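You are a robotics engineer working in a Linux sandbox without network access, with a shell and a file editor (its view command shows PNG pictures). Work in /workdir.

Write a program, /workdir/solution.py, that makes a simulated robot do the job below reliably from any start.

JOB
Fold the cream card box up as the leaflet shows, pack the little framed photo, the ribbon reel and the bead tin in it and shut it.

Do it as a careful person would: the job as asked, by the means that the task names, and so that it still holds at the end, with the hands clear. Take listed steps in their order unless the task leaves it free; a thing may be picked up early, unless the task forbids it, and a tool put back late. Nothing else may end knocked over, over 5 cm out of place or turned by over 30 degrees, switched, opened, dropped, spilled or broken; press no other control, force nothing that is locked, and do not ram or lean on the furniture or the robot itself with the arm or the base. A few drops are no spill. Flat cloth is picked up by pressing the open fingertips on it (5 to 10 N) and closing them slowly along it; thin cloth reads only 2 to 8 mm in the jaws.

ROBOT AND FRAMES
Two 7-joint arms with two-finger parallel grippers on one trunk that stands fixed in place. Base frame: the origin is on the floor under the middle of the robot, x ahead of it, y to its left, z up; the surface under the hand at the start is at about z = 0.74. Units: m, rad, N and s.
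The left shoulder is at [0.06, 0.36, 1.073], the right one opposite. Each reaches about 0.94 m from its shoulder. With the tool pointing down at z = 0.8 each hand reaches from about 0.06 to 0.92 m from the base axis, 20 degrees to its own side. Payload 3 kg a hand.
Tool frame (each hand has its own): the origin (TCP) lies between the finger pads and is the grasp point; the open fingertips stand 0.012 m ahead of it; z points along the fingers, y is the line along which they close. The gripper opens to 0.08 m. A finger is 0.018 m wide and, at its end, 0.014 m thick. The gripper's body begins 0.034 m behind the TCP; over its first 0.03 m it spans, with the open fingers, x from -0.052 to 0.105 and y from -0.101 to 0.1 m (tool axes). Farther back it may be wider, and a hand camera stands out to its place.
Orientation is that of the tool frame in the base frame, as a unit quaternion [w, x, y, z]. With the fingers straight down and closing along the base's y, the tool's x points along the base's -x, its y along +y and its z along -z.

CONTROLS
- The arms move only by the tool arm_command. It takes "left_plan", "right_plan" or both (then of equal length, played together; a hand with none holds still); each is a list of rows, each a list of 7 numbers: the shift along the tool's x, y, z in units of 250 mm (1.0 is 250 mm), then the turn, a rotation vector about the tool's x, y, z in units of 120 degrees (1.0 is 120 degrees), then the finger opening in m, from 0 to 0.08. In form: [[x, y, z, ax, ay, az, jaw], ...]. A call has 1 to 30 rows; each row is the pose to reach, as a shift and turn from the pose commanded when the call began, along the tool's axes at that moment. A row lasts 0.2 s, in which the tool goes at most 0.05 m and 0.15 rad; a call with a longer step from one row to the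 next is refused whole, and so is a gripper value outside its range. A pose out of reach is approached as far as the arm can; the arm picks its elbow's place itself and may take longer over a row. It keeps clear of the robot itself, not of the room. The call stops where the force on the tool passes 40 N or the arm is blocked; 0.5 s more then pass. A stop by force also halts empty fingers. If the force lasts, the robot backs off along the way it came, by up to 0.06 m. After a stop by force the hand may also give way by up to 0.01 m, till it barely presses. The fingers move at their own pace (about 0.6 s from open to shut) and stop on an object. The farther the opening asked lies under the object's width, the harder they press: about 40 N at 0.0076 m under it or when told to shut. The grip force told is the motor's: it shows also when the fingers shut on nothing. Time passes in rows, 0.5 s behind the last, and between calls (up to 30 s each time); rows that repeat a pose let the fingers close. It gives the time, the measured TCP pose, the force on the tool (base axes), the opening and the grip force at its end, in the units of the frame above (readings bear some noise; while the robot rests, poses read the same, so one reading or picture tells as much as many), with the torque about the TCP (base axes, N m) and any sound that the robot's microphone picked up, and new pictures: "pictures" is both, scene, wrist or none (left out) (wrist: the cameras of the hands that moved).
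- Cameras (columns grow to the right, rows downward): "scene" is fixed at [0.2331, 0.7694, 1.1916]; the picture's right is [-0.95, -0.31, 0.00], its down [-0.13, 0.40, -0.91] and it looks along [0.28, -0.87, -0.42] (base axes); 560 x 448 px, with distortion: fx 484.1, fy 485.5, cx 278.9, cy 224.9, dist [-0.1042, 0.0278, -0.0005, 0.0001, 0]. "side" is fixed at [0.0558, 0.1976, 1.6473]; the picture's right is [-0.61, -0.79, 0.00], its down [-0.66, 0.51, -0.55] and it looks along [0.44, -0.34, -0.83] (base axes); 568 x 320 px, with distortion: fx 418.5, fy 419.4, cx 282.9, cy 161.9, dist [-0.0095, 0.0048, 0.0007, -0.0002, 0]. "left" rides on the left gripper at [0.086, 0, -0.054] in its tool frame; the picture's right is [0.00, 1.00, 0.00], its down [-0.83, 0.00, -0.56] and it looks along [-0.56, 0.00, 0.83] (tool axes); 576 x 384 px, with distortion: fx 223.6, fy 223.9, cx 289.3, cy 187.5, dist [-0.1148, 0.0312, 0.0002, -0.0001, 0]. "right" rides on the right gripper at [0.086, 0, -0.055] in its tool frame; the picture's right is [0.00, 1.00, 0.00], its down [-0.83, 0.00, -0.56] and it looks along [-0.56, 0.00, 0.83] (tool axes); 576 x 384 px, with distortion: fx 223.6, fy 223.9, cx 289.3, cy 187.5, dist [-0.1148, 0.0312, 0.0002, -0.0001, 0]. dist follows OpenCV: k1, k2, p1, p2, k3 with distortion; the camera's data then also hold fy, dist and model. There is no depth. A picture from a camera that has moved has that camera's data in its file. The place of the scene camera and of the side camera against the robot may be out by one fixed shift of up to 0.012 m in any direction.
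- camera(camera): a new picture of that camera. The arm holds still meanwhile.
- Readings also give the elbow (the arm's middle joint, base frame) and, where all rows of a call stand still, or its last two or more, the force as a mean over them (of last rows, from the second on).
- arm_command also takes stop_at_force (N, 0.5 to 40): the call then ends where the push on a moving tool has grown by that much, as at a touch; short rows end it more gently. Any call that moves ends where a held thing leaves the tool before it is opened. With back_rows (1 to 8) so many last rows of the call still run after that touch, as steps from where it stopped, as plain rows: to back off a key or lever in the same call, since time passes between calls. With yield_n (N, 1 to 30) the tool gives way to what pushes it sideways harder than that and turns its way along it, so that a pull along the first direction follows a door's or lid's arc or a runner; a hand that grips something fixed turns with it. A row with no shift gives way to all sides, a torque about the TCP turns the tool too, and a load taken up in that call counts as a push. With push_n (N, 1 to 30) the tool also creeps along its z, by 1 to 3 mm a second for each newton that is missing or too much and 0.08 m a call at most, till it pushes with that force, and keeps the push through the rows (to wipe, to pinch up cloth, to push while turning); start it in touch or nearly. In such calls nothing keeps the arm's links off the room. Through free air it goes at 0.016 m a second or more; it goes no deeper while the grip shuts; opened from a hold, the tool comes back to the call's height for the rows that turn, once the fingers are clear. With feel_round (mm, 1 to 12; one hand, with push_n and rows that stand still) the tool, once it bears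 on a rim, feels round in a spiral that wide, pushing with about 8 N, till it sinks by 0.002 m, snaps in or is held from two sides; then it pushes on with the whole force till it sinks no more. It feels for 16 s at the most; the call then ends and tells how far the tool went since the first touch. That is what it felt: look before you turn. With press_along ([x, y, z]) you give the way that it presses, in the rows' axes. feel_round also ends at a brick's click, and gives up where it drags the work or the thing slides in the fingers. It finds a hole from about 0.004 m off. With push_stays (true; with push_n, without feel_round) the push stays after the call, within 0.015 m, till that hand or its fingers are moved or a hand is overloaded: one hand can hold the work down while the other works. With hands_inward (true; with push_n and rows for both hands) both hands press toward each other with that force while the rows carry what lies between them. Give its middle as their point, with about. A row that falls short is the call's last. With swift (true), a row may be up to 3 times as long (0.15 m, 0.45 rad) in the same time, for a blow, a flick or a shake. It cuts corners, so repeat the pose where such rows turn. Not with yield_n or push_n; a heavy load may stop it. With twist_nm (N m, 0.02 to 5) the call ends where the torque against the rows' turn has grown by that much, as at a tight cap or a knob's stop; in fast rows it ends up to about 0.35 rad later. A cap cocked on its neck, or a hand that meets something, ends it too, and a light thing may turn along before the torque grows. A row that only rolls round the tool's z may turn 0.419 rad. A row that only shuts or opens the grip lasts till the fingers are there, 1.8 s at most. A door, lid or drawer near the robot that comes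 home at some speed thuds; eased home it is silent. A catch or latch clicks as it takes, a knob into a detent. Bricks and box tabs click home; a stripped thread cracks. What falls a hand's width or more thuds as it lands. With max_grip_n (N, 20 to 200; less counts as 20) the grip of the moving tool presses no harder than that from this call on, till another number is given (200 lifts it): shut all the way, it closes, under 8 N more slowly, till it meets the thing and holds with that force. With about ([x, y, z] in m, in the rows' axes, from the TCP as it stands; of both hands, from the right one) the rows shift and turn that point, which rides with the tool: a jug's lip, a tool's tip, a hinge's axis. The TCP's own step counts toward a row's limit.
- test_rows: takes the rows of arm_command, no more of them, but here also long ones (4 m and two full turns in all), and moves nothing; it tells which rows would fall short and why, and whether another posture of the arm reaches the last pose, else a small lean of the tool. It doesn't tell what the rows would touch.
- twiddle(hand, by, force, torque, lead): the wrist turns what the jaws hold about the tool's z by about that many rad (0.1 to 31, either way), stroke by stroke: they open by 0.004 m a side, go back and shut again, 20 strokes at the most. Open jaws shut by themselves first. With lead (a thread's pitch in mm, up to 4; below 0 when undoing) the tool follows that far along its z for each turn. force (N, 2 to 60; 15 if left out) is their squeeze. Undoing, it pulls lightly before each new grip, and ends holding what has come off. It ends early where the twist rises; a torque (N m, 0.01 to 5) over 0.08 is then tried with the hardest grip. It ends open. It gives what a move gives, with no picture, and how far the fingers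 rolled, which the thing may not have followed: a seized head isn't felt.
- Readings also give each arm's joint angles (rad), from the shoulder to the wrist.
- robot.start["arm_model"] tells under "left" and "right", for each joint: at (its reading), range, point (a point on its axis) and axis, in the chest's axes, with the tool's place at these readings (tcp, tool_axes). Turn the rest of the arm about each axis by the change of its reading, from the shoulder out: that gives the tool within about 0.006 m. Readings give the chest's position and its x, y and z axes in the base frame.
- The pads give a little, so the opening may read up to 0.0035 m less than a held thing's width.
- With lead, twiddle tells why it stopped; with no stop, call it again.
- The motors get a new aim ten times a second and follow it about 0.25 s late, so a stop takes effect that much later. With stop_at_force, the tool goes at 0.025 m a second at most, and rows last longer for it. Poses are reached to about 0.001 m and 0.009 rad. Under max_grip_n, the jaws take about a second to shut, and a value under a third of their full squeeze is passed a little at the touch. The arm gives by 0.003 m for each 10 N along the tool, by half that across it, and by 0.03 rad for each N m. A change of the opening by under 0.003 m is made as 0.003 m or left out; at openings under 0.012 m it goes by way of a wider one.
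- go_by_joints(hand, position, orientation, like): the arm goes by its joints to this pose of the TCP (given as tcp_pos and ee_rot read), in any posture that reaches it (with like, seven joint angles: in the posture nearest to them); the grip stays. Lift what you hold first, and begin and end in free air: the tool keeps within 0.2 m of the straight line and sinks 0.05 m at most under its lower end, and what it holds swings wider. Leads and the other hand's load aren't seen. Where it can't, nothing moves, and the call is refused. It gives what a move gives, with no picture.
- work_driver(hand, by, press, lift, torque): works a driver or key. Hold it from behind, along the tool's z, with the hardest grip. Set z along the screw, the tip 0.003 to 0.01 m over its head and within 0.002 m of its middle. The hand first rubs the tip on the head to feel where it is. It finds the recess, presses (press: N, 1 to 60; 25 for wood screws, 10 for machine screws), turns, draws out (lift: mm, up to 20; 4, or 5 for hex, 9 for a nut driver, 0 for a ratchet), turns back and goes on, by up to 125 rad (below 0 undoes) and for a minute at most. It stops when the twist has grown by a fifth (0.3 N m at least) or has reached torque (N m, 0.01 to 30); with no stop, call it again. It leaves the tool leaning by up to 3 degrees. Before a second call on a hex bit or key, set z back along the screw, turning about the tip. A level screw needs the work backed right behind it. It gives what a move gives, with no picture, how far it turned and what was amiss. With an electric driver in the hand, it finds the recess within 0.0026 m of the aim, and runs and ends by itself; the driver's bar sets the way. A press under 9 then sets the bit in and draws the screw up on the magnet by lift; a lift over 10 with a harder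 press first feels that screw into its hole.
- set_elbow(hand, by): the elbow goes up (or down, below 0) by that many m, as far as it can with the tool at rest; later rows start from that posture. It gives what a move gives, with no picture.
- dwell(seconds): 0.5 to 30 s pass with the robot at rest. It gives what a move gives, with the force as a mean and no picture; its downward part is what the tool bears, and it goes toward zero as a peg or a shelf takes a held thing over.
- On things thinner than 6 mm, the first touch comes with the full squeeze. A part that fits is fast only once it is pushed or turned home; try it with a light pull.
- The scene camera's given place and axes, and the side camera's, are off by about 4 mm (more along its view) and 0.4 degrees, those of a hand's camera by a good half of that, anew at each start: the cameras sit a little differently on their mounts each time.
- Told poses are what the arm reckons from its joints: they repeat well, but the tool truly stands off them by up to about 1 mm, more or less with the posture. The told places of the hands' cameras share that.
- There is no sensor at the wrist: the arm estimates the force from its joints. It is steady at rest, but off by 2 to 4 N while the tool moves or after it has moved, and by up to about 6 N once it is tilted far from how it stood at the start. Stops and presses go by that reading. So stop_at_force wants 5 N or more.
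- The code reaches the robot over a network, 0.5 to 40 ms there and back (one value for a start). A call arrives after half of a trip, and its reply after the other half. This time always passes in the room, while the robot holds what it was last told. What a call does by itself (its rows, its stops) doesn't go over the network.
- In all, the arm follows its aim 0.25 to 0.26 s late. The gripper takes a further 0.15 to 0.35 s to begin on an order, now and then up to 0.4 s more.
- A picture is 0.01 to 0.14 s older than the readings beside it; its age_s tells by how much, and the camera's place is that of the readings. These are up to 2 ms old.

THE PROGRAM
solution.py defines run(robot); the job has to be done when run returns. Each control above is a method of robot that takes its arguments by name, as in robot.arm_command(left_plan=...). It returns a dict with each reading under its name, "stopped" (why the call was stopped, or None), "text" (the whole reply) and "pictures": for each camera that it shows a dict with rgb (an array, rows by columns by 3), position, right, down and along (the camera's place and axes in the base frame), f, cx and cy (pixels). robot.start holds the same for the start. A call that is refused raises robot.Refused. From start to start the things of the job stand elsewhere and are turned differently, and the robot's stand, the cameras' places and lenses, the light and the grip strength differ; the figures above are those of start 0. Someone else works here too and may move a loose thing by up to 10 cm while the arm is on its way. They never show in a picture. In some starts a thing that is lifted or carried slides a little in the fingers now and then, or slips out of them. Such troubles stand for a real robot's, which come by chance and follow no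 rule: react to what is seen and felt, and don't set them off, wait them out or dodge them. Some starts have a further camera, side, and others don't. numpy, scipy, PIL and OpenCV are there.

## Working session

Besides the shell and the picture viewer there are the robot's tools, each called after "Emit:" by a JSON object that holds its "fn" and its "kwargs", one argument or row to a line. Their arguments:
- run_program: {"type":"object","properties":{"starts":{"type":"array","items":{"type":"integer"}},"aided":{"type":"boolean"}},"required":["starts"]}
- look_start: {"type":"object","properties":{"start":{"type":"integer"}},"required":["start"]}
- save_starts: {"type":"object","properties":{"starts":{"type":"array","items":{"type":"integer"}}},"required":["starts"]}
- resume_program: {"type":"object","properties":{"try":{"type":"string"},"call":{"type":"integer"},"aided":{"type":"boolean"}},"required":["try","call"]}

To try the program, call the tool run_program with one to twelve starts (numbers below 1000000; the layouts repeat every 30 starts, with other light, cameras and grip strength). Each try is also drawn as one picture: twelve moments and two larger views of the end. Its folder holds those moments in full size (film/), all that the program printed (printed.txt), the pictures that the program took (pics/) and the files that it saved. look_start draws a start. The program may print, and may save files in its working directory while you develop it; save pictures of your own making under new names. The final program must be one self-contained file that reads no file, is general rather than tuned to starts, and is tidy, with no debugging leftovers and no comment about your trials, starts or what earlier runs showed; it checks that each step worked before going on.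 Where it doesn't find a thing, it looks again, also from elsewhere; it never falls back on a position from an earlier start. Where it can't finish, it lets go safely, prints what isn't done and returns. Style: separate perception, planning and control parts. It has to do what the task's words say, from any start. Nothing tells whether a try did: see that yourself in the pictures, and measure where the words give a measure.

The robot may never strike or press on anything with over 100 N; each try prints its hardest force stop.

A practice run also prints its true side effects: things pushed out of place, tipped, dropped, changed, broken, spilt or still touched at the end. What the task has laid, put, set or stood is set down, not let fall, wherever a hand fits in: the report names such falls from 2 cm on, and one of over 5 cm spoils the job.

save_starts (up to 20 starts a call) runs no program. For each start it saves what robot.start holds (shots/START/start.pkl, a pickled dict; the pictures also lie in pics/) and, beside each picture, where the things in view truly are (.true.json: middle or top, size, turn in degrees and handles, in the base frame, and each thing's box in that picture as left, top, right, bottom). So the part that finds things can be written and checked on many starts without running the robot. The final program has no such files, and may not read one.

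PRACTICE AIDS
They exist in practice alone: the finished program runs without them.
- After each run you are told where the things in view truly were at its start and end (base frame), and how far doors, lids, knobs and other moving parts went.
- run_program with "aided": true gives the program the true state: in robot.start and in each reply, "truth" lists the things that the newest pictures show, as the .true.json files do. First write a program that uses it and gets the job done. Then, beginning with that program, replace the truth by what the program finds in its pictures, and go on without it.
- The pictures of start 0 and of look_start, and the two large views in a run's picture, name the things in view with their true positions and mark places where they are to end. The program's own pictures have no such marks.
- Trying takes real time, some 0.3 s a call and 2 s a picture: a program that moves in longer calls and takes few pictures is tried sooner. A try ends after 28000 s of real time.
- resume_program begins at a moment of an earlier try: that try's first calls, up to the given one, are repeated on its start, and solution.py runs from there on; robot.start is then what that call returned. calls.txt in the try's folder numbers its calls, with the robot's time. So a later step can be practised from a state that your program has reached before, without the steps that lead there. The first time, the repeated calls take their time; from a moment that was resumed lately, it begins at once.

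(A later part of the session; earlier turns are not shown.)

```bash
    """Open jaws over the back corner: one finger backs the wall, the other holds the lid this far ajar."""
    axes, front = stance.across(ajar + np.degrees(np.arcsin(0.155 * np.cos(np.radians(ajar)))))
    return touching(stance.box.at(0, END_Y + 2 + gap, 36), axes, OPEN, (0, -front * OPEN / 2, TIP))


def flap_pose(stance, ajar, flap, force=0.0, gap=0.0):
    """Fingertips on the flap of the lid that stands this far ajar."""
    angle = 180 - ajar + flap
    y, z = lid_point(90, 90 - ajar, LID_LENGTH, -CARD / 2) + 22 * heading(angle) + (CARD / 2 + gap) * heading(angle - 90)
    return stance.poking(stance.front, y, z, 25, force)


FOLDING_ROOM = (rectangle(-168, 168, -138, 260), rectangle(-88, 88, -212, 342))


def far_hand_room(table, pose, near):
    """How far the gripper stays from the leaflet while it folds the far side and the far wing."""
    reach = [(-near * x, y + d) for x, y in ((238, -50), (225, 239)) for d in (-32, -16, 0, 16, 32)]
    return table.value(table.room, on_table(reach, pose)).min()


def slide_path(start, goal):
    """Poses of the box from start to goal: first round and toward the robot, then along the table's edge."""
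    middle = (0, 64)
    goal = vec(*goal[:2], start[2] + wrap(goal[2] - start[2]))
    a, b = (vec(*on_table(middle, pose)[:2], pose[2]) for pose in (start, goal))
    bend = vec(b[0], a[1], b[2]) if b[0] < a[0] else vec(a[0], b[1], a[2])
    way = [p + (q - p) * t for p, q in ((a, bend), (bend, b)) for t in np.linspace(0.125, 1, 8)]
    return [vec(*on_table(-vec(*middle), w)[:2], w[2]) for w in way]


def room_needed(table, box, goal):
    """The cells that the box passes over on its way to goal and that the fingers need there."""
    flat = Box(box.pose)
    outlines = [slab for pose in [box.pose] + slide_path(box.pose, goal)[1::2] for slab in flat.but(pose).placed(SLABS)]
    outlines += [on_table(outline, goal) for outline in FOLDING_ROOM]
    outlines.append(on_table(rectangle(100, 168, -65, -35) * (Stance(box).near, 1), box.pose))
    return table.draw(outlines)


def in_the_way(table, room, places):
    return [thing for thing, pose in places.items() if (room & table.draw([on_table(footprint(thing, 4), pose)])).any()]


def work_place(table, box, places):
    """Where to fold: square to the robot, clear of the leaflet, and with few things to move out of the way."""
    near = Stance(box).near
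    options = [box.pose] if abs(wrap(box.pose[2], 180)) < 5 else []
    for y in near * np.arange(0, 141, 20):
        pose = vec(table.edge + 160, y, 90 + 90 * near)
        while pose[0] > table.edge + 80 and far_hand_room(table, pose, near) < 16:
            pose[0] -= 5
        options.append(pose)

    def cost(pose):
        room, x, y = room_needed(table, box, pose), pose[0] - table.edge, near * pose[1]
        return (max(0, 11 - far_hand_room(table, pose, near)) + max(0, 75 - x, x - 200, -10 - y, y - 150)
                + max(0, 125 - x) / 20 + abs(y - 70) / 70 + 1.5 * (pose is not box.pose)
                + (room & table.taken).sum() / 10 + sum(2 if t is TIN else 1 for t in in_the_way(table, room, places)))

    return min(options, key=cost)


def nearer_hand(place):
    return 'left' if place[1] > 0 else 'right'


def grasp_choices(table, thing, pose, others):
    """(room to spare, turn of the camera's side against the thing) for each way to grip it."""
    low = table.distance(table.taken | table.draw([on_table(footprint(t), p) for t, p in others.items()]))
    fingers = [(s * (thing.width / 2 + d), y) for s in (1, -1) for d in (5, 16, 28) for y in (-9, 9)]
    hand = [(x, y) for x in (-100, -50, 0, 50, 100) for y in (-31, 31)] + [(0, -52), (-20, 105), (20, 105)]
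    choices = []
    for turn in range(0, 360, 30 if thing is REEL else 180):
        frame = pose + (0, 0, turn)
        choices.append((min(table.value(low, on_table(fingers, frame)).min(),
                            table.value(table.room, on_table(hand, frame)).min()), turn + 90))
    return choices


def grasp_turn(table, thing, pose, others, camera_side):
    """The grip that has room and whose camera lies most nearly toward camera_side."""
    return max(grasp_choices(table, thing, pose, others),
               key=lambda c: min(c[0], 10) + heading(pose[2] + c[1]) @ camera_side[:2])[1]


def spare_place(table, room, thing, pose, others):
    """The nearest place for a thing that is out of the way and where it can be gripped."""
    blocked = room | ~table.top | table.draw([on_table(footprint(t), p) for t, p in others.items()], 25)
    free = table.distance(blocked)
    spots = table.points[::2, ::2][free[::2, ::2] > thing.width / 2 + 12]
    spots = spots[(spots[:, 0] > table.edge + 60) & (np.linalg.norm(spots - SHOULDER[nearer_hand(pose)][:2], axis=1) < 790)]
    for spot in spots[np.argsort(np.linalg.norm(spots - pose[:2], axis=1))][:400]:
        place = vec(*spot, pose[2])
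        if table.value(free, on_table(footprint(thing), place)).min() > 12 and \
                max(grasp_choices(table, thing, place, others))[0] > 10:
            return place
    raise Trouble(f'there is no free place for the {thing.name}')


EOF
cat > d_ctrl.py <<'EOF'
# ======================================================================================
# Control
# ======================================================================================

class Arm:
    """Kinematics of one arm (joints in rad), and balls that fill its links."""

    def __init__(self, model, chest, chest_axes):
        axes, chest = np.array(chest_axes).T, np.array(chest) * 1000
        self.rest = np.array(model['at'])
        self.points = np.array(model['point']) @ axes.T * 1000 + chest
        self.hinges = np.array(model['axis']) @ axes.T
        self.hinges /= np.linalg.norm(self.hinges, axis=1, keepdims=True)
        self.tcp, self.tool = axes @ model['tcp'] * 1000 + chest, axes @ np.array(model['tool_axes']).T
        shoulder, upper, elbow, wrist = self.points[[0, 2, 3, 5]]
        forward = self.hinges[4] * np.sign(self.hinges[4] @ (wrist - elbow))
        balls = [(2, upper, 65), (3, elbow, 70), (2, (shoulder + upper) / 2, 65), (5, wrist, 52),
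                 (5, (wrist + self.tcp - self.tool[:, 2] * 227) / 2, 47)]
        balls += [(4, wrist + self.hinges[5] * side - forward * back, radius) for side, back, radius in (
            (82, 0, 50), (85, 60, 40), (80, 110, 35), (50, 160, 40), (0, 220, 60), (0, 280, 60))]
        balls += [(5, self.tcp - self.tool[:, 2] * back, 46) for back in (245, 207, 170)]
        hand = [(0, 0, -130, 45), (60, 0, -130, 28), (88, 0, -55, 22), (-35, 0, -66, 19)]
        hand += [(0, y, z, 32) for y in (-72, -36, 0, 36, 72) for z in (-62, -90)]
        balls += [(6, self.tcp + self.tool @ ball[:3], ball[3]) for ball in hand]
        self.links, self.middles, self.radii = (np.array(column) for column in zip(*balls))

    def frames(self, joints):
        turns, shifts = [np.eye(3)], [np.zeros(3)]
        for turn, point in zip(Rotation.from_rotvec(self.hinges * (joints - self.rest)[:, None]).as_matrix(), self.points):
            shifts.append(shifts[-1] + turns[-1] @ (point - turn @ point))
            turns.append(turns[-1] @ turn)
        return np.array(turns[1:]), np.array(shifts[1:])

    def balls(self, joints):
        turns, shifts = self.frames(joints)
        return np.einsum('nij,nj->ni', turns[self.links], self.middles) + shifts[self.links]

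    def linearised(self, joints):
        """The tool's place and axes, its Jacobian (m, rad), and the places of the joints."""
        turns, shifts = self.frames(joints)
        tcp, hinges = turns[6] @ self.tcp + shifts[6], np.einsum('nij,nj->ni', turns, self.hinges)
        points = np.einsum('nij,nj->ni', turns, self.points) + shifts
        return tcp, turns[6] @ self.tool, np.r_[np.cross(hinges, tcp - points).T / 1000, hinges.T], points

    def follow(self, joints, pose):
        """The joints after a short step to a pose by the least motion."""
        for _ in range(3):
            tcp, axes, jacobian, _ = self.linearised(joints)
            miss = np.r_[(pose.position - tcp) / 1000, Rotation.from_matrix(pose.axes @ axes.T).as_rotvec()]
            joints = joints + jacobian.T @ np.linalg.solve(jacobian @ jacobian.T + 1e-5 * np.eye(6), miss)
        return joints

    def swing(self, joints):
        """How far the elbow is swung outward from straight up, about the line from shoulder to wrist."""
        shoulder, elbow, wrist = self.linearised(joints)[3][[0, 3, 5]]
        line = (wrist - shoulder) / np.linalg.norm(wrist - shoulder)
        up = Z - line * line[2]
        out = np.cross(up, line) * np.sign(shoulder[1])
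        return np.degrees(np.arctan2((elbow - shoulder) @ out, (elbow - shoulder) @ up))

    def swung(self, joints, pose, swing):
        for _ in range(60):
            miss = swing - self.swing(joints)
            if abs(miss) < 0.5:
                break
            idle = np.linalg.svd(self.linearised(joints)[2])[2][-1]
            rate = (self.swing(joints + idle * 1e-3) - self.swing(joints)) / 1e-3
            joints = self.follow(joints + idle * np.clip(miss / rate, -0.15, 0.15), pose)
        return joints


def turn_between(a, b):
    return Rotation.from_matrix(a.T @ b).as_rotvec()


def attitude(hand, axes):
    """Tool axes as a lean and a bearing of the camera; the bearing never passes the wrist's dead zone."""
    pivot = np.cross(-Z, axes[:, 2])
    lean = pivot / (np.linalg.norm(pivot) + 1e-12) * np.arctan2(np.linalg.norm(pivot), -axes[2, 2])
    x, y, _ = Rotation.from_rotvec(-lean).apply(axes[:, 0])
    side = 1 if hand == 'left' else -1
    return np.r_[np.degrees(lean), side * (wrap(side * np.degrees(np.arctan2(y, x)) - 99) + 99)]


def in_steps(hand, start, way, step, turn):
    rows = []
    for goal in way:
        a, b = attitude(hand, start.axes), attitude(hand, goal.axes)
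        angle = 0.6 * np.linalg.norm((b - a)[:3]) + 0.75 * np.linalg.norm(b - a)
        count = int(max(np.linalg.norm(goal.position - start.position) / step, angle / turn) - 1e-6) + 1
        for t in np.arange(1, count + 1) / count:
            *lean, bearing = a + (b - a) * t
            axes = Rotation.from_rotvec(np.radians(lean)).as_matrix() @ tool(vec(*heading(bearing), 0))
            rows.append(Pose(start.position + (goal.position - start.position) * t, axes, goal.jaw))
        start = goal
    return rows


class Hands:
    """Moves the two hands through poses, keeps the arms apart, and takes their cameras' pictures."""

    def __init__(self, robot):
        self.robot, self.state, self.heard = robot, dict(robot.start), ''
        self.arms = {hand: Arm(self.state['arm_model'][hand], self.state['chest position'], self.state['chest axes'])
                     for hand in HANDS}
        self.aim = {hand: self.measured(hand) for hand in HANDS}
        self.cameras = {hand: Camera() for hand in HANDS}

    def call(self, control, **arguments):
        try:
            reply = getattr(self.robot, control)(**arguments)
        except self.robot.Refused as refusal:
            raise Trouble(f'{control} was refused: {refusal}')
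        self.state.update(reply)
        self.heard += ''.join(line for line in reply['text'].splitlines() if line.startswith('heard'))
        return reply

    def measured(self, hand):
        w, x, y, z = self.state[hand + '_ee_rot']
        return Pose(np.array(self.state[hand + '_tcp_pos']) * 1000, Rotation.from_quat((x, y, z, w)).as_matrix(),
                    float(np.clip(self.state[hand + '_width'] * 1000, 0, OPEN)))

    def force(self, hand):
        return np.array(self.state[hand + '_contact_force'])

    def joints(self):
        return {hand: np.array(self.state[hand + '_joint angles']) for hand in HANDS}

    def gap(self, joints):
        left, right = (self.arms[hand].balls(joints[hand]) for hand in HANDS)
        radii = self.arms['left'].radii[:, None] + self.arms['right'].radii
        return (np.linalg.norm(left[:, None] - right, axis=2) - radii).min()

    def check_apart(self, rows):
        joints = self.joints()
        least = min(-4.0, self.gap(joints) - 2)
        for poses in zip(*rows.values()):
            joints.update({hand: self.arms[hand].follow(joints[hand], pose) for hand, pose in zip(rows, poses)})
            if self.gap(joints) < least:
                raise Trouble('the arms would touch each other')

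    def plan(self, hand, rows):
        start = self.aim[hand]
        return [[*map(float, (row.position - start.position) @ start.axes / 250),
                 *map(float, np.degrees(turn_between(start.axes, row.axes)) / 120),
                 float(np.clip(row.jaw, 0, OPEN)) / 1000] for row in rows]

    def move_both(self, ways, step=45.0, turn=6.3, trim=False, touch=None):
        """Plays a way of poses for one hand or each; with touch, True if it ended at a push of so many newtons.

        With trim the way ends in free air, and what the hand is then off is allowed for in later moves."""
        rows = {hand: in_steps(hand, self.aim[hand], way, step, turn) for hand, way in ways.items()}
        count = max(map(len, rows.values()))
        rows = {hand: way + way[-1:] * (count - len(way)) for hand, way in rows.items()}
        done = 0
        while done < count:
            end = done + 1
            while end < min(count, done + 30) and all(
                    np.linalg.norm(turn_between(self.aim[hand].axes, rows[hand][end].axes)) < 2 for hand in rows):
                end += 1
            part = {hand: way[done:end] for hand, way in rows.items()}
            self.check_apart(part)
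            reply = self.call('arm_command', pictures='none', **({'stop_at_force': touch} if touch else {}),
                              **{hand + '_plan': self.plan(hand, way) for hand, way in part.items()})
            short = False
            for hand, way in part.items():
                goal, now = way[-1], self.measured(hand)
                miss, twist = now.position - goal.position, turn_between(goal.axes, now.axes)
                if reply['stopped'] or hand + ' hand out of reach' in reply['text']:
                    goal = now._replace(jaw=goal.jaw)
                    short |= np.linalg.norm(miss) > 6 or np.linalg.norm(twist) > 0.08
                elif trim and end == count:
                    share = max(0.4, 1 - 0.7 / (np.linalg.norm(miss) + 1e-6))
                    goal = Pose(goal.position + share * miss, goal.axes @ Rotation.from_rotvec(0.3 * twist).as_matrix(), goal.jaw)
                self.aim[hand] = goal
            if reply['stopped'] and touch:
                return True
            if reply['stopped'] or short:
                raise Trouble(reply['stopped'] or 'a pose is out of reach')
            done = end
        return False

    def move(self, hand, way, **options):
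        return self.move_both({hand: list(way)}, **options)

    def grip(self, hand, jaw):
        """Opens or shuts the jaws where they are, and gives the width they come to."""
        self.move(hand, [self.aim[hand]._replace(jaw=jaw)] * 5)
        return self.measured(hand).jaw

    def wait(self, seconds):
        self.call('dwell', seconds=seconds)

    def swing_elbow(self, hand, swing):
        arm, joints, pose = self.arms[hand], self.joints()[hand], self.measured(hand)
        if abs(arm.swing(joints) - swing) > 8:
            x, y, z, w = Rotation.from_matrix(pose.axes).as_quat().tolist()
            self.call('go_by_joints', hand=hand, position=(pose.position / 1000).tolist(), orientation=[w, x, y, z],
                      like=arm.swung(joints, pose, swing).tolist())
            self.aim[hand] = self.measured(hand)._replace(jaw=self.aim[hand].jaw)

    def solids(self, hand):
        """The two fingers and the gripper's body, each as the corners of a convex solid."""
        pose = self.measured(hand)
        finger = [(pose.jaw / 2 + y, z) for y, z in ((-2, 14), (15, 14), (-2, -14), (6, -40), (34, -34))]
        solids = [[(x, s * y, z) for x in (-12, 12) for y, z in finger] for s in (1, -1)]
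        solids.append(list(itertools.product((-33, 33), (-110, 110), (-33, -60))))
        return [np.array(solid) @ pose.axes.T + pose.position for solid in solids]

    def view(self, hand):
        other = HANDS[hand == 'left']
        picture = self.call('camera', camera=hand)['pictures'][hand]
        balls = zip(self.arms[other].balls(self.joints()[other]), self.arms[other].radii + 14)
        return View(picture, self.cameras[hand], self.solids(hand) + self.solids(other)[:2], balls)


EOF
cat > e_job.py <<'EOF'
# ======================================================================================
# The job
# ======================================================================================

ATTEMPTS = 3
ELBOW_SWING = {'left': 15, 'right': 38}
ROLL = ('front wall', 'wall top', 'inner wall')


class Job:
    def __init__(self, robot):
        self.hands, self.scene = Hands(robot), Scene()
        self.doubtful, self.rivals = [], []

    @property
    def stance(self):
        return Stance(self.scene.box)

    def angle(self, hinge):
        return self.scene.box.angles[hinge]

    def expect(self, angles):
        """Notes the folds that a move should leave; the next look at the box measures them."""
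        self.scene.box = self.scene.box.but(angles=angles)
        self.doubtful += [hinge for hinge in angles if hinge not in self.doubtful]

    # ---------------------------------------------------------------- getting about

    def route(self, hand, goal, height):
        """Up, across and down to just over a goal; the hand turns and swings only well away from the other."""
        stance, start = self.stance, self.hands.aim[hand]
        level = TABLE_Z + (height or max(130, stance.height() + 65))
        way = [shifted(start, Z * (level - start.position[2]))] if start.position[2] < level - 5 else []
        ends = [shifted(start, Z * max(0, level - start.position[2]), goal.jaw), shifted(goal, Z * max(0, level - goal.position[2]))]
        other, outward = self.hands.aim[HANDS[hand == 'left']].position, stance.outward(hand)
        turning = np.linalg.norm(turn_between(start.axes, goal.axes)) > 0.45
        if turning or abs((goal.position - start.position) @ stance.ex) > 80:
            lack = [max(0, (240 if turning else 190) - (end.position - other) @ outward) for end in ends]
            way += [shifted(end, outward * d) for end, d in zip(ends, lack) if max(lack) > 0]
        return way + ends[1:]

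    def travel(self, hand, goal, height=None):
        way = self.route(hand, goal, height)
        drop = way[-1].position[2] - goal.position[2]
        way += [shifted(goal, Z * z) for z in (48, 36, 24, 13, 4) if z < drop]
        self.hands.move(hand, way + [goal], trim=True)

    def watch(self):
        """Takes both hands up to their ends of the box, the outer one first."""
        stance = self.stance
        for hand in sorted(HANDS, key=lambda h: (stance.watching(h).position - self.hands.aim[h].position) @ stance.outward(h),
                           reverse=True):
            self.travel(hand, stance.watching(hand))
        for hand in HANDS:
            self.hands.swing_elbow(hand, ELBOW_SWING[hand])

    def overlook(self, x, y=0.0):
        self.hands.move_both({hand: [Pose(vec(x, y + side * 215, TABLE_Z + 305), tool(-X, -10), OPEN)]
                              for hand, side in zip(HANDS, (1, -1))}, trim=True)
        return self.views()

    def let_go(self):
        """Opens the jaws a little and lifts both hands off whatever they were at."""
        for hand in HANDS:
            now = self.hands.measured(hand)
            self.hands.aim[hand] = now._replace(jaw=self.hands.aim[hand].jaw)
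            if now.jaw > self.hands.aim[hand].jaw + 1.5:
                self.hands.grip(hand, min(OPEN, now.jaw + 8))
            start = self.hands.aim[hand]
            if start.position[2] < TABLE_Z + 150:
                self.hands.move(hand, [shifted(start, Z * (TABLE_Z + 160 - start.position[2]))], step=15)

    # ---------------------------------------------------------------- looking

    def views(self):
        return [self.hands.view(hand) for hand in HANDS]

    def survey(self):
        for x in (380, 480, 560, 380):
            views = self.overlook(x)
            self.scene.box = Scene.find_blank(views)
            if self.scene.box is None:
                continue
            views += self.overlook(self.scene.box.pose[0] + 40, self.scene.box.at(0, 64, 0)[1])
            self.watch()
            if self.scene.survey(views + self.views(), self.scene.box):
                return
        raise Trouble('the flat box was not found')

    def inspect(self):
        """Looks at the box from both ends, and from higher up if it is not found."""
        self.watch()
        views = self.views()
        if not self.scene.follow_box(views, self.doubtful, self.rivals):
            views = self.overlook(self.scene.box.pose[0], self.scene.box.at(0, 64, 0)[1])
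            if not self.scene.follow_box(views, self.doubtful, self.rivals):
                raise Trouble('the box was not found')
            self.watch()
        self.doubtful, self.rivals = [], []
        self.scene.follow_things(views)

    def confirm(self, hand):
        """A last look by the working hand, in case the box was moved meanwhile."""
        before = self.scene.box.pose
        if not self.scene.follow_box([self.hands.view(hand)]):
            raise Trouble('the box is not in sight')
        if np.linalg.norm((self.scene.box.pose - before) * (1, 1, 3)) > 9:
            raise Trouble('the box has been moved')

    def find(self, thing):
        """Looks for a thing from the usual places, then all along the table."""
        x = self.scene.box.pose[0]
        for spot in ((x, 0), (x, 130), (x, -130), (x - 110, 0), (x + 100, 0)):
            if thing in self.scene.follow_things(self.overlook(*spot)):
                return
        raise Trouble(f'the {thing.name} was not found')

    # ---------------------------------------------------------------- moving the things and the box

    def others(self, thing):
        return {t: pose for t, pose in self.scene.places.items() if t is not thing}

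    def pick(self, thing, camera_side):
        """Grips a thing after a close look at it; gives the hand, and the camera's bearing against the thing."""
        scene = self.scene
        for _ in range(ATTEMPTS + 1):
            if thing not in scene.places:
                self.find(thing)
                self.watch()
            pose = scene.places.pop(thing)
            hand = nearer_hand(pose)
            turn = grasp_turn(scene.table, thing, pose, self.others(thing), camera_side)
            axes = tool(vec(*heading(pose[2] + turn), 0))
            other = HANDS[hand == 'left']
            self.travel(other, self.stance.aside(other))
            self.travel(hand, Pose(on_table((0, 0), pose, 125) - axes[:, 0] * 30, axes, OPEN))
            seen = find_thing(self.hands.view(hand), thing, CARD * (thing in scene.packed))
            if seen is None:
                continue
            seen[2] = pose[2] if thing is REEL else pose[2] + wrap(seen[2] - pose[2], 180)
            scene.places[thing] = seen
            if np.linalg.norm((seen - pose) * (1, 1, 0.7)) > 15:
                continue
            grip = Pose(on_table((0, 0), seen, 16), tool(vec(*heading(seen[2] + turn), 0)), min(OPEN, thing.width + 22))
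            self.travel(hand, grip, 70)
            if abs(self.hands.grip(hand, thing.width - 9) - thing.width) < 4:
                return hand, turn
            self.hands.grip(hand, grip.jaw)
        raise Trouble(f'the {thing.name} could not be gripped')

    def put(self, hand, thing, place, height):
        """Carries the held thing at this height of the tool, sets it down and lets go."""
        self.travel(hand, shifted(place, Z * 4), height)
        if self.hands.measured(hand).jaw < thing.width - 5:
            raise Trouble(f'the {thing.name} slipped out of the fingers')
        self.hands.move(hand, [place], step=2)
        self.hands.grip(hand, thing.width + 4)
        self.hands.move(hand, [shifted(self.hands.aim[hand], Z * z) for z in (10, 22, 80)])

    def set_aside(self, thing, room):
        hand, turn = self.pick(thing, -X)
        spot = spare_place(self.scene.table, room, thing, self.scene.places.pop(thing), self.others(thing))
        self.put(hand, thing, self.hands.aim[hand]._replace(position=on_table((0, 0), spot, 16.3)), 40)
        self.scene.places[thing] = spot

    def take_handle(self):
        stance = self.stance
        hand, grip = stance.handle(30)
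        other = HANDS[hand == 'left']
        self.travel(other, stance.aside(other))
        self.travel(hand, stance.handle(30, 40)[1])
        self.hands.move(hand, [grip], step=12, trim=True)
        self.hands.grip(hand, 12)
        if not 1 < self.hands.grip(hand, 0) < 14:
            raise Trouble('the fingers missed the wall of the box')
        return hand

    def drop_handle(self, hand):
        self.hands.grip(hand, 26)
        self.hands.move(hand, [self.stance.handle(26, 50)[1]], step=15)

    def slide_box(self, goal):
        hand, box = self.take_handle(), self.scene.box
        way = [box.but(pose) for pose in slide_path(box.pose, goal)]
        self.hands.move(hand, [Stance(b).handle(0)[1] for b in way], step=12, turn=3)
        self.scene.box = way[-1]
        self.drop_handle(hand)

    def make_room(self):
        """Sets aside what lies in the way and, once it has a wall to take it by, slides the box to a good place."""
        scene = self.scene
        for _ in range(6):
            loose = {thing: pose for thing, pose in scene.places.items() if thing not in scene.packed}
            goal = work_place(scene.table, scene.box, loose)
            room = room_needed(scene.table, scene.box, goal)
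            blocking = in_the_way(scene.table, room, loose)
            if blocking:
                self.set_aside(blocking[0], room)
            elif goal is not scene.box.pose and self.angle(('side', self.stance.near)) > 70:
                self.slide_box(goal)
            else:
                return
            self.inspect()

    # ---------------------------------------------------------------- folding

    def hold_down(self, hand, x, y, camera_side, jaw, force):
        """Presses the card on the table with the open fingertips; the other hand then checks where it lies."""
        hands = self.hands
        contact = touching(self.scene.box.at(x, y, CARD), tool(camera_side), jaw)
        self.travel(hand, shifted(contact, Z * 6))
        idle = hands.force(hand)
        hands.move(hand, [contact, pushing(hand, contact, -0.6 * force * Z)], step=3)
        felt = hands.force(hand) - idle
        hands.move(hand, [pushing(hand, hands.aim[hand], felt * (0.7, 0.7, 1) - force * Z)] * 2, step=3)
        if hands.force(hand)[2] - idle[2] < 0.5 * force or abs(hands.measured(hand).position[2] - contact.position[2]) > 2.5:
            raise Trouble('the fingertips do not hold the card down')
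        self.confirm(HANDS[hand == 'left'])

    def lift_edge(self, blade):
        """Raises a flat panel: the finger feels the card's height, then bears on its cut edge and swings it up."""
        hands, hand, length = self.hands, blade.hand, blade.length
        supported = (blade.origin[0] - self.scene.table.edge) / max(0.05, -blade.outward[0]) - 30
        probe = min(length - 32, max(-35, supported))
        self.travel(hand, blade.at(probe, 9))
        hands.move(hand, [blade.at(probe, CARD / 2)], step=2)
        blade.felt[1] += blade.read(hands.measured(hand))[1] - CARD
        hands.move(hand, [blade.at(probe, 7), blade.at(length + 4.5, 7), blade.at(length + 4.5, 2)], step=12)
        height = 2.6 - blade.read(hands.measured(hand))[1]
        hands.move(hand, [blade.at(length + 4.5, height), blade.on_edge(0, 0, height), blade.on_edge(0, 6.6, height)], step=2)
        blade.felt[0] += np.clip(blade.read(hands.measured(hand))[0] - length + 1, -4, 4)
        hands.move(hand, [blade.on_edge(a, np.interp(a, (20, 60), (11, 7)), height) for a in range(0, 71, 7)])

    def fold_over(self, blade, start, peak, force, spread=False):
        """Bends a panel to a peak well past upright and holds it there, since it springs part of the way back."""
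        hands, hand, length = self.hands, blade.hand, blade.length
        if start < 10:
            self.lift_edge(blade)
            hands.move(hand, [blade.at(18, length + 12), blade.at(length + 8, length)])
        else:
            self.travel(hand, blade.at(length + 8, length))
        first = 20 if start < 10 else min(20, max(8, start - 15))
        way = [blade.on_face(a, np.interp(a, (120, peak), (4, force)) if force else 0, spread=spread)
               for a in np.linspace(first, peak, 15)]
        hands.move(hand, [blade.at(length + 8, 8)] + way + way[-1:] * 2)
        hands.wait(8)
        hands.move(hand, [blade.on_face(a, spread=spread) for a in np.linspace(peak, 48, 10)]
                   + [blade.at(length + 6, length - 8), blade.at(length + 6, length + 20)])

    def fold_side(self, side):
        stance = self.stance
        self.hold_down(stance.back, 0, 97, -side * stance.ex, OPEN, 28)
        blade = Blade(stance.front, self.scene.box, (side * SIDE_X, -50), side * X, SIDE_LENGTH, -stance.ey)
        start = self.angle(('side', side))
        self.expect({('side', side): 87})
        self.fold_over(blade, start, 147, 12)

    def fold_ears(self, end, name):
        stance = self.stance
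        hand, holder = (stance.back, stance.front)[::end]
        self.hold_down(holder, 0, -150 if end > 0 else 200, -end * stance.ey, 60, 15)
        stance = self.stance
        for side in (1, -1):
            if self.angle((name, side)) < 65:
                self.expect({(name, side): 92, ('side', side): 82})
                self.travel(hand, ear_pose(stance, side, end, 0, 34))
                way = [ear_pose(stance, side, end, a) for a in np.linspace(0, 150, 15)]
                self.hands.move(hand, [ear_pose(stance, side, end, 0, 12)] + way + way[-1:])
                self.hands.wait(8)
                way = [ear_pose(stance, side, end, a)._replace(axes=way[-1].axes) for a in np.linspace(150, 55, 6)]
                self.hands.move(hand, way + [shifted(way[-1], Z * 60)])

    def true_sides(self):
        """Pushes the side walls upright again, so that the front ears stand clear of the front crease's ends."""
        stance = self.stance
        self.hold_down(stance.back, 0, 200, stance.ey, 60, 15)
        for side in (1, -1):
            blade = Blade(stance.front, self.scene.box, (side * SIDE_X, -35), side * X, SIDE_LENGTH, -stance.ey)
            self.expect({('side', side): 87})
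            self.travel(stance.front, blade.at(22, 30))
            self.hands.move(stance.front, [blade.at(u, 30) for u in (8, -3.3, -6.3, -6.3, -6.3, -6.3, -2, 14)] + [blade.at(14, 70)])

    def roll_front(self):
        """Raises the front wall, rolls the inner wall over the ears and presses its tabs home."""
        hands, stance = self.hands, self.stance
        hand, x = stance.front, 38 * stance.near
        self.hold_down(stance.back, -x, 97, -stance.homeward, OPEN, 27)
        stance = self.stance
        blade = Blade(hand, stance.box, (x, -END_Y), -Y, 95, stance.homeward)
        flat = self.angle('front wall') + self.angle('wall top') + self.angle('inner wall') < 12
        self.expect(zip(ROLL, (89, 85, 95)))
        if flat:
            lifter = Blade(hand, stance.box, (0, -125), -Y, 46.5, stance.homeward)
            self.lift_edge(lifter)
            hands.wait(5)
            blade.felt = lifter.felt
            hands.move(hand, [blade.at(70, 62), blade.at(104, 58)])
        else:
            self.travel(hand, blade.at(104, 58))
        for way in roll_paths(blade):
            hands.move(hand, way, step=8)
        hands.move(hand, pinch_path(stance, blade))
        if not 6 < hands.measured(hand).jaw < 12.5:
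            raise Trouble('the inner wall did not come upright')
        hands.grip(hand, 30)
        press = touching(stance.box.at(x, -68, 70), tool(stance.homeward), 0)
        hands.move(hand, [shifted(hands.aim[hand], Z * 65)] + [press] * 4 + [shifted(press, -16 * Z)], step=15, trim=True)
        hands.move(hand, [shifted(press, -z * Z) for z in (20, 22, 24, 26, 28, 30, 30, 30)])
        hands.move(hand, [press], step=10)

    def crease_back(self):
        """Folds the back wall by tipping the tray up onto it, which leaves the lid flat on the table."""
        hands, stance = self.hands, self.stance
        self.hold_down(stance.back, 0, 245, stance.ey, 60, 25)
        stance, start = self.stance, self.angle('back wall')
        self.travel(stance.front, tipping_pose(stance, start, gap=12))
        self.scene.box.tipped = True
        self.expect({'back wall': 43})
        hands.move(stance.front, [tipping_pose(stance, start, gap=2), tipping_pose(stance, start, 11)], step=3)
        hands.move(stance.front, [tipping_pose(stance, a, 11) for a in np.linspace(start, 86, 30)])
        hands.wait(8)
        hands.move(stance.front, [tipping_pose(stance, a, np.interp(a, (50, 86), (3, 11))) for a in np.linspace(86, 50, 12)]
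                   + [tipping_pose(stance, 48, gap=8), tipping_pose(stance, 45, gap=25)])

    def hold_lid(self):
        stance = self.stance
        self.travel(stance.back, stance.watching(stance.back, 370))
        self.hold_down(stance.front, 0, 136, -stance.ey, 60, 27)

    def fold_wings(self):
        self.hold_lid()
        stance = self.stance
        for side in (stance.near, -stance.near):
            start = self.angle(('wing', side))
            if start < 86:
                self.expect({('wing', side): 94})
                blade = Blade(stance.back, stance.box, (side * WING_X, 239), side * X, WING_LENGTH, stance.ey, 10)
                self.fold_over(blade, start, 156, 7)

    def fold_flap(self):
        self.hold_lid()
        stance, start = self.stance, self.angle('flap')
        self.expect({'flap': 62})
        blade = Blade(stance.back, stance.box, (40 * stance.near, FLAP_Y), Y, FLAP_LENGTH, stance.homeward)
        self.fold_over(blade, start, 104, 0, spread=True)

    def set_tray_down(self):
        hand, box = self.take_handle(), self.scene.box
        self.rivals = [box]
        self.hands.move(hand, [Stance(box.but(angles={'back wall': a})).handle(0)[1]
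                               for a in np.linspace(box.angles['back wall'], 0, 14)])
        self.scene.box = Box(box.pose, box.angles)
        self.expect({'back wall': 40})
        self.drop_handle(hand)

    # ---------------------------------------------------------------- packing and shutting

    def is_packed(self, thing):
        """Whether the thing was last seen on the box's floor, clear of the walls and of where flap and wings come down."""
        if thing not in self.scene.places:
            return False
        x, y, _ = self.scene.box.local(on_table(footprint(thing), self.scene.places[thing])).T
        return abs(x).max() < 76 and y.min() > -62 and y.max() < 72

    def pack(self, thing):
        stance = self.stance
        hand, _ = self.pick(thing, -stance.ey if thing is not PHOTO else -X)
        over_lid = stance.box.local(self.hands.aim[hand].position)[1] > END_Y
        self.scene.places.pop(thing)
        self.scene.packed.add(thing)
        self.put(hand, thing, Pose(stance.box.at(*thing.seat, 19), tool(-stance.ey), thing.width - 9),
                 stance.height() + 30 if over_lid else 74)

    def shut(self):
        """One hand brings the lid over and backs the wall; the other tucks the flap in behind the front roll."""
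        hands, stance = self.hands, self.stance
        front, back = stance.front, stance.back
        wall, lid = self.angle('back wall'), self.angle('lid')
        self.travel(back, stance.aside(back))
        self.travel(front, stance.poking(front, -90, 38, 35), 130)
        hands.move(front, [stance.poking(front, -END_Y - 2, 38, 35)], step=6, trim=True)
        along = np.interp(wall + lid, (60, 85), (130, 95))
        behind = lid_pose(stance, wall, lid, along + 2, gap=14)
        self.travel(back, shifted(behind, 25 * stance.ey))
        self.expect({'back wall': 88, 'lid': 92})
        way = [behind] + [lid_pose(stance, a, lid, along) for a in np.linspace(wall, 88, 10)]
        way += [lid_pose(stance, 88, a, min(along, r), jaw) for a, r, jaw in ((10, 128, 20), (20, 120, 50), (30, 105, OPEN)) if a > lid]
        hands.move(back, way)
        hands.move(back, [lid_pose(stance, 86, 40, 88, OPEN), spanning_pose(stance, 43, 7.5)], step=15)
        hands.move(back, [spanning_pose(stance, a) for a in (42, 32, 22)], step=5)
        hands.move(front, [stance.poking(front, -110, 40, 35), stance.poking(front, -110, 95, 30),
                           flap_pose(stance, 22, 55, gap=10)], step=20)
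        hands.move(front, [flap_pose(stance, 22, a, n) for a, n in ((60, 0), (75, 1), (85, 2), (93, 3), (99, 4))], step=4)
        hands.move_both({front: [flap_pose(stance, a, 99, 4) for a in (19, 16, 13)],
                         back: [spanning_pose(stance, a) for a in (19, 16, 13)]})
        hands.move(front, [stance.poking(front, -95, 66, 25), stance.poking(front, -170, 90, 25)], step=20)
        hands.move(back, [spanning_pose(stance, a) for a in (7, 3, 0, -2)], turn=3)
        hands.wait(8)
        self.scene.box.angles['flap'] = 89
        hands.move(back, [shifted(hands.aim[back], stance.ey * y + Z * z) for y, z in ((5, 3), (12, 50))], step=5)

    # ---------------------------------------------------------------- the order of work

    def steps(self):
        """(what, action, test that it is done, whether it needs room for folding)"""
        def folded(least, *hinges):
            return lambda: all(self.angle(hinge) > least for hinge in hinges)

        def pair(name):
            return (name, 1), (name, -1)

        near = self.stance.near
        return [
            ('fold the near side', lambda: self.fold_side(near), folded(76, ('side', near)), True),
            ('fold the far side', lambda: self.fold_side(-near), folded(76, ('side', -near)), True),
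            ('fold the back ears', lambda: self.fold_ears(1, 'back ear'), folded(65, *pair('back ear')), True),
            ('fold the front ears', lambda: self.fold_ears(-1, 'front ear'), folded(65, *pair('front ear')), True),
            ('true the sides', self.true_sides, folded(80, *pair('side')), True),
            ('roll and lock the front wall', self.roll_front, folded(78, 'front wall'), True),
            ('fold the back wall', self.crease_back, folded(28, 'back wall'), True),
            ('fold the wings of the lid', self.fold_wings, folded(86, *pair('wing')), True),
            ('fold the flap of the lid', self.fold_flap, folded(45, 'flap'), True),
            ('set the tray down', self.set_tray_down, lambda: not self.scene.box.tipped, False),
            *((f'pack the {t.name}', lambda t=t: self.pack(t), lambda t=t: self.is_packed(t), False) for t in THINGS),
            ('shut the lid', self.shut, lambda: self.angle('back wall') + self.angle('lid') > 172, False)]

    def carry_out(self, what, action, is_done, needs_room):
        for _ in range(ATTEMPTS):
            try:
                if needs_room:
                    self.make_room()
                action()
            except Trouble as trouble:
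                print(f'Trying to {what}: {trouble}.')
                self.let_go()
            self.inspect()
            if is_done():
                return
        raise Trouble(f'could not {what}')

    def run(self):
        remaining = ['fold the box', 'pack it', 'shut it']
        try:
            self.survey()
            steps = self.steps()
            for k, step in enumerate(steps):
                remaining = [later[0] for later in steps[k:]]
                self.carry_out(*step)
            print('The box is folded, packed and shut.')
        except Trouble as trouble:
            print(f'Giving up: {trouble}. Not done: {", ".join(remaining)}.')
            try:
                self.let_go()
            except Trouble as second:
                print(f'The hands could not be lifted clear: {second}.')


def run(robot):
    Job(robot).run()
EOF
cd /workdir; python3 - <<'EOF'
p='dev/p/b_see.py'; s=open(p).read()
s=s.replace("""> 45000)[labels]
""","""> 45000)[labels]
        self.room = self.distance(self.tall)
""")
s=s.replace("""        for solid in solids:
            fill_hull(seen, self.project(solid), 0)
""","""        for solid in solids:
            if self.in_camera(solid)[:, 2].min() > 5:
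                fill_hull(seen, self.project(solid), 0)
""")
s=s.replace("""    for reach in reaches:
        matches = [match_outline(view, apply(values), reach) for view in views]
        weights""","""    matches = [match_outline(view, box, 3) for view in views if not reaches]
    for reach in reaches:
        matches = [match_outline(view, apply(values), reach) for view in views]
        weights""")
s=s.replace("x_scale=scatter, diff_step=None, max_nfev=3","x_scale=scatter, max_nfev=3")
open(p,'w').write(s)
p='dev/p/e_job.py'; s=open(p).read()
s=s.replace("self.expect(zip(ROLL, (89, 85, 95)))","self.expect(dict(zip(ROLL, (89, 85, 95))))")
open(p,'w').write(s)
p='dev/p/c_plan.py'; s=open(p).read()
s=s.replace("""        return self.at(u + 0.5 * np.cos(np.radians(angle)) - 0.5 * (1 - np.sin(np.radians(angle))), z,
                       force=-force * heading(angle))""","""        return self.at(u - 0.5, z, force=-force * heading(angle))""").replace("(self.length - 1) * heading(angle) + 0.8","(self.length - 0.5) * heading(angle) + 0.8")
open(p,'w').write(s)
EOF
cat > dev/b.sh <<'EOF'
#!/bin/bash
cd /workdir; cat dev/p/a_model.py dev/p/b_see.py dev/p/c_plan.py dev/p/d_ctrl.py dev/p/e_job.py "$@" > solution.py; python3 -c "exec(open('/workdir/solution.py').read())"
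EOF
sh dev/b.sh; wc solution.py; cp -r dev/p dev/p_v1
```

```text
 1457  8890 73940 solution.py
```

```bash
cd /workdir; ls; ls dev dev/p; cat dev/b.sh; wc -l dev/p/*; cat dev/p/a_model.py
```

```text
dev
out
pics
runs
shots
solution.py
start0
dev:
am.py
b.sh
col.py
col2.py
common.py
e1.py
e2.py
e3.py
e4.py
e5.py
e6.py
kin.py
lay.py
lib.py
mk.sh
mont.py
p
p_v1
s1.py
s2.py
t1.py
t2.py
tm.py
top.py
tv.py

dev/p:
a_model.py
b_see.py
c_plan.py
d_ctrl.py
e_job.py
#!/bin/bash
cd /workdir; cat dev/p/a_model.py dev/p/b_see.py dev/p/c_plan.py dev/p/d_ctrl.py dev/p/e_job.py "$@" > solution.py; python3 -c "exec(open('/workdir/solution.py').read())"
  165 dev/p/a_model.py
  344 dev/p/b_see.py
  273 dev/p/c_plan.py
  216 dev/p/d_ctrl.py
  459 dev/p/e_job.py
 1457 total
"""Fold the cream card box as its leaflet shows, pack the photo, the reel and the tin, and shut it.

Lengths are in mm, angles in degrees and forces in N. The box frame lies on the table under the
middle of the box's floor, with y toward the lid. A hinge reads 0 when flat and 90 when folded.
"""
import itertools
from collections import namedtuple

import cv2
import numpy as np
from scipy.ndimage import gaussian_filter1d, map_coordinates
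from scipy.optimize import least_squares
from scipy.spatial.transform import Rotation

HANDS = ('left', 'right')
TABLE_Z = 740.0
X, Y, Z = np.eye(3)


class Trouble(Exception):
    """A step did not go as it should."""


def vec(*values):
    return np.array(values, float)


def heading(angle):
    return vec(np.cos(np.radians(angle)), np.sin(np.radians(angle)))


def rot(axis, angle):
    return Rotation.from_rotvec(np.radians(angle) * axis / np.linalg.norm(axis)).as_matrix()


def wrap(angle, period=360):
    return (angle + period / 2) % period - period / 2


def on_table(points, pose, z=0.0):
    """Base-frame places of (x, y[, z]) points given in a frame that lies on the table at pose."""
    points = np.asarray(points, float)
    if points.shape[-1] == 2:
        points = np.concatenate([points, np.zeros_like(points[..., :1])], -1)
    return points @ rot(Z, pose[2]).T + vec(pose[0], pose[1], TABLE_Z + z)


def rectangle(x0, x1, y0, y1):
    return np.array([(x0, y0), (x1, y0), (x1, y1), (x0, y1)], float)


# ======================================================================================
# The box and the things to pack
# ======================================================================================

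CARD = 3.0
SIDE_X, SIDE_LENGTH = 86.5, 45.5
EAR_Y = 73.2
END_Y, WALL_HEIGHT, ROLL_WIDTH = 76.5, 45.2, 6.7
LID_LENGTH = 142.9
FLAP_Y, FLAP_LENGTH = 264.6, 37.4
WING_X, WING_LENGTH = 82.0, 36.5

Panel = namedtuple('Panel', 'parent hinge outward outline')


def blank_panels():
    """The panels of the flat blank, each after the panel it hangs on; names with 1 or -1 tell the side."""
    def tapered(y0, half0, y1, half1):
        return np.array([(half0, y0), (half1, y1), (-half1, y1), (-half0, y0)])

    panels = {
        'floor': Panel(None, 0 * X, Y, tapered(-END_Y, SIDE_X, END_Y, SIDE_X)),
        'front wall': Panel('floor', -END_Y * Y, -Y, tapered(-END_Y, 88, -121.7, 88)),
        'wall top': Panel('front wall', -121.7 * Y, -Y, tapered(-121.7, 85, -128.4, 85)),
        'inner wall': Panel('wall top', -128.4 * Y, -Y, tapered(-128.4, 83.5, -171.5, 80.5)),
        'back wall': Panel('floor', END_Y * Y, Y, tapered(END_Y, 86, 121.7, 86)),
        'lid': Panel('back wall', 121.7 * Y, Y, tapered(121.7, WING_X, FLAP_Y, WING_X)),
        'flap': Panel('lid', FLAP_Y * Y, Y, tapered(FLAP_Y, 77, FLAP_Y + FLAP_LENGTH, 64))}
    for s in (1, -1):
        m = vec(s, 1)
        panels['side', s] = Panel('floor', s * SIDE_X * X, s * X, m * rectangle(SIDE_X, 132, -74, 74))
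        panels['front ear', s] = Panel(('side', s), -EAR_Y * Y, -Y, m * [
            (89, -EAR_Y), (130, -EAR_Y), (130, -110), (120, -130.5), (89, -130.5)])
        panels['back ear', s] = Panel(('side', s), EAR_Y * Y, Y, m * [
            (89, EAR_Y), (130, EAR_Y), (130, 106), (120, 125.5), (89, 125.5)])
        panels['tab', s] = Panel('inner wall', -171.5 * Y, -Y, m * rectangle(30, 63, -174.5, -171.5))
        panels['wing', s] = Panel('lid', s * WING_X * X, s * X, m * [
            (WING_X, 128), (100, 138), (110, 150), (118.5, 169), (118.5, 243), (WING_X, 258)])
    return panels


PANELS = blank_panels()


def rim_points(outline, spacing=7.0):
    """Points along an outline, each as (underside, top side, top side a little farther along)."""
    points = []
    for a, b in zip(outline, np.roll(outline, -1, 0)):
        length = np.linalg.norm(b - a)
        count = int(length // spacing)
        for t in (np.arange(count) + 0.5) / max(count, 1):
            p = a + (b - a) * t
            points.append([(*p, 0), (*p, CARD), (*(p + (b - a) / length), CARD)])
    return np.array(points)


RIMS = {name: rim_points(panel.outline) for name, panel in PANELS.items()}
SLABS = {name: np.array([(*p, z) for p in panel.outline for z in (0, CARD)]) for name, panel in PANELS.items()}


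class Box:
    """Where the box lies (x, y, yaw) and how far its hinges are folded.

    While it is tipped, the back wall lies on the table and the tray stands up from it."""

    def __init__(self, pose, angles=None, tipped=False):
        self.pose = vec(*pose)
        self.angles = dict(angles or dict.fromkeys(PANELS, 0.0))
        self.tipped = tipped

    def but(self, pose=None, angles=()):
        return Box(self.pose if pose is None else pose, {**self.angles, **dict(angles)}, self.tipped)

    @property
    def axes(self):
        return rot(Z, self.pose[2])

    def at(self, x, y, z):
        return on_table((x, y, z), self.pose)

    def local(self, point):
        return (point - self.at(0, 0, 0)) @ self.axes

    def placed(self, points):
        """Base-frame places of points given panel by panel in the flat blank."""
        def hinged(frame, panel, angle):
            turn = rot(np.cross(panel.outward, Z), angle)
            pivot = panel.hinge + Z * CARD / 2
            return frame[0] @ turn, frame[1] + frame[0] @ (pivot - turn @ pivot)

        frames = {None: (self.axes, self.at(0, 0, 0))}
        if self.tipped:
            frames[None] = hinged(frames[None], PANELS['back wall'], -self.angles['back wall'])
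        for name, panel in PANELS.items():
            frames[name] = hinged(frames[panel.parent], panel, self.angles[name])
        return [points[name] @ frames[name][0].T + frames[name][1] for name in PANELS]


# width: across the jaws; seat: place in the box; colour: test on log(R/G) and log(B/G) against the table
Thing = namedtuple('Thing', 'name width length height seat colour')
PHOTO = Thing('little framed photo', 54, 74, 17, (-30, -15), lambda red, blue: (red < -0.11) & (blue > 0.02))
REEL = Thing('ribbon reel', 50, 50, 18, (24, 35), lambda red, blue: (red > 0.3) & (blue > 0.08))
TIN = Thing('bead tin', 42, 62, 18, (37, -25), lambda red, blue: (red > 0.0) & (blue < -0.48))
THINGS = (PHOTO, REEL, TIN)
REEL_LABEL = 41.0


def footprint(thing, margin=0.0):
    """Outline of a thing in its own frame, whose x runs across the jaws."""
    if thing is REEL:
        return np.array([heading(a) for a in range(0, 360, 15)]) * (thing.width / 2 + margin)
    return rectangle(-1, 1, -1, 1) * (vec(thing.width, thing.length) / 2 + margin)
```

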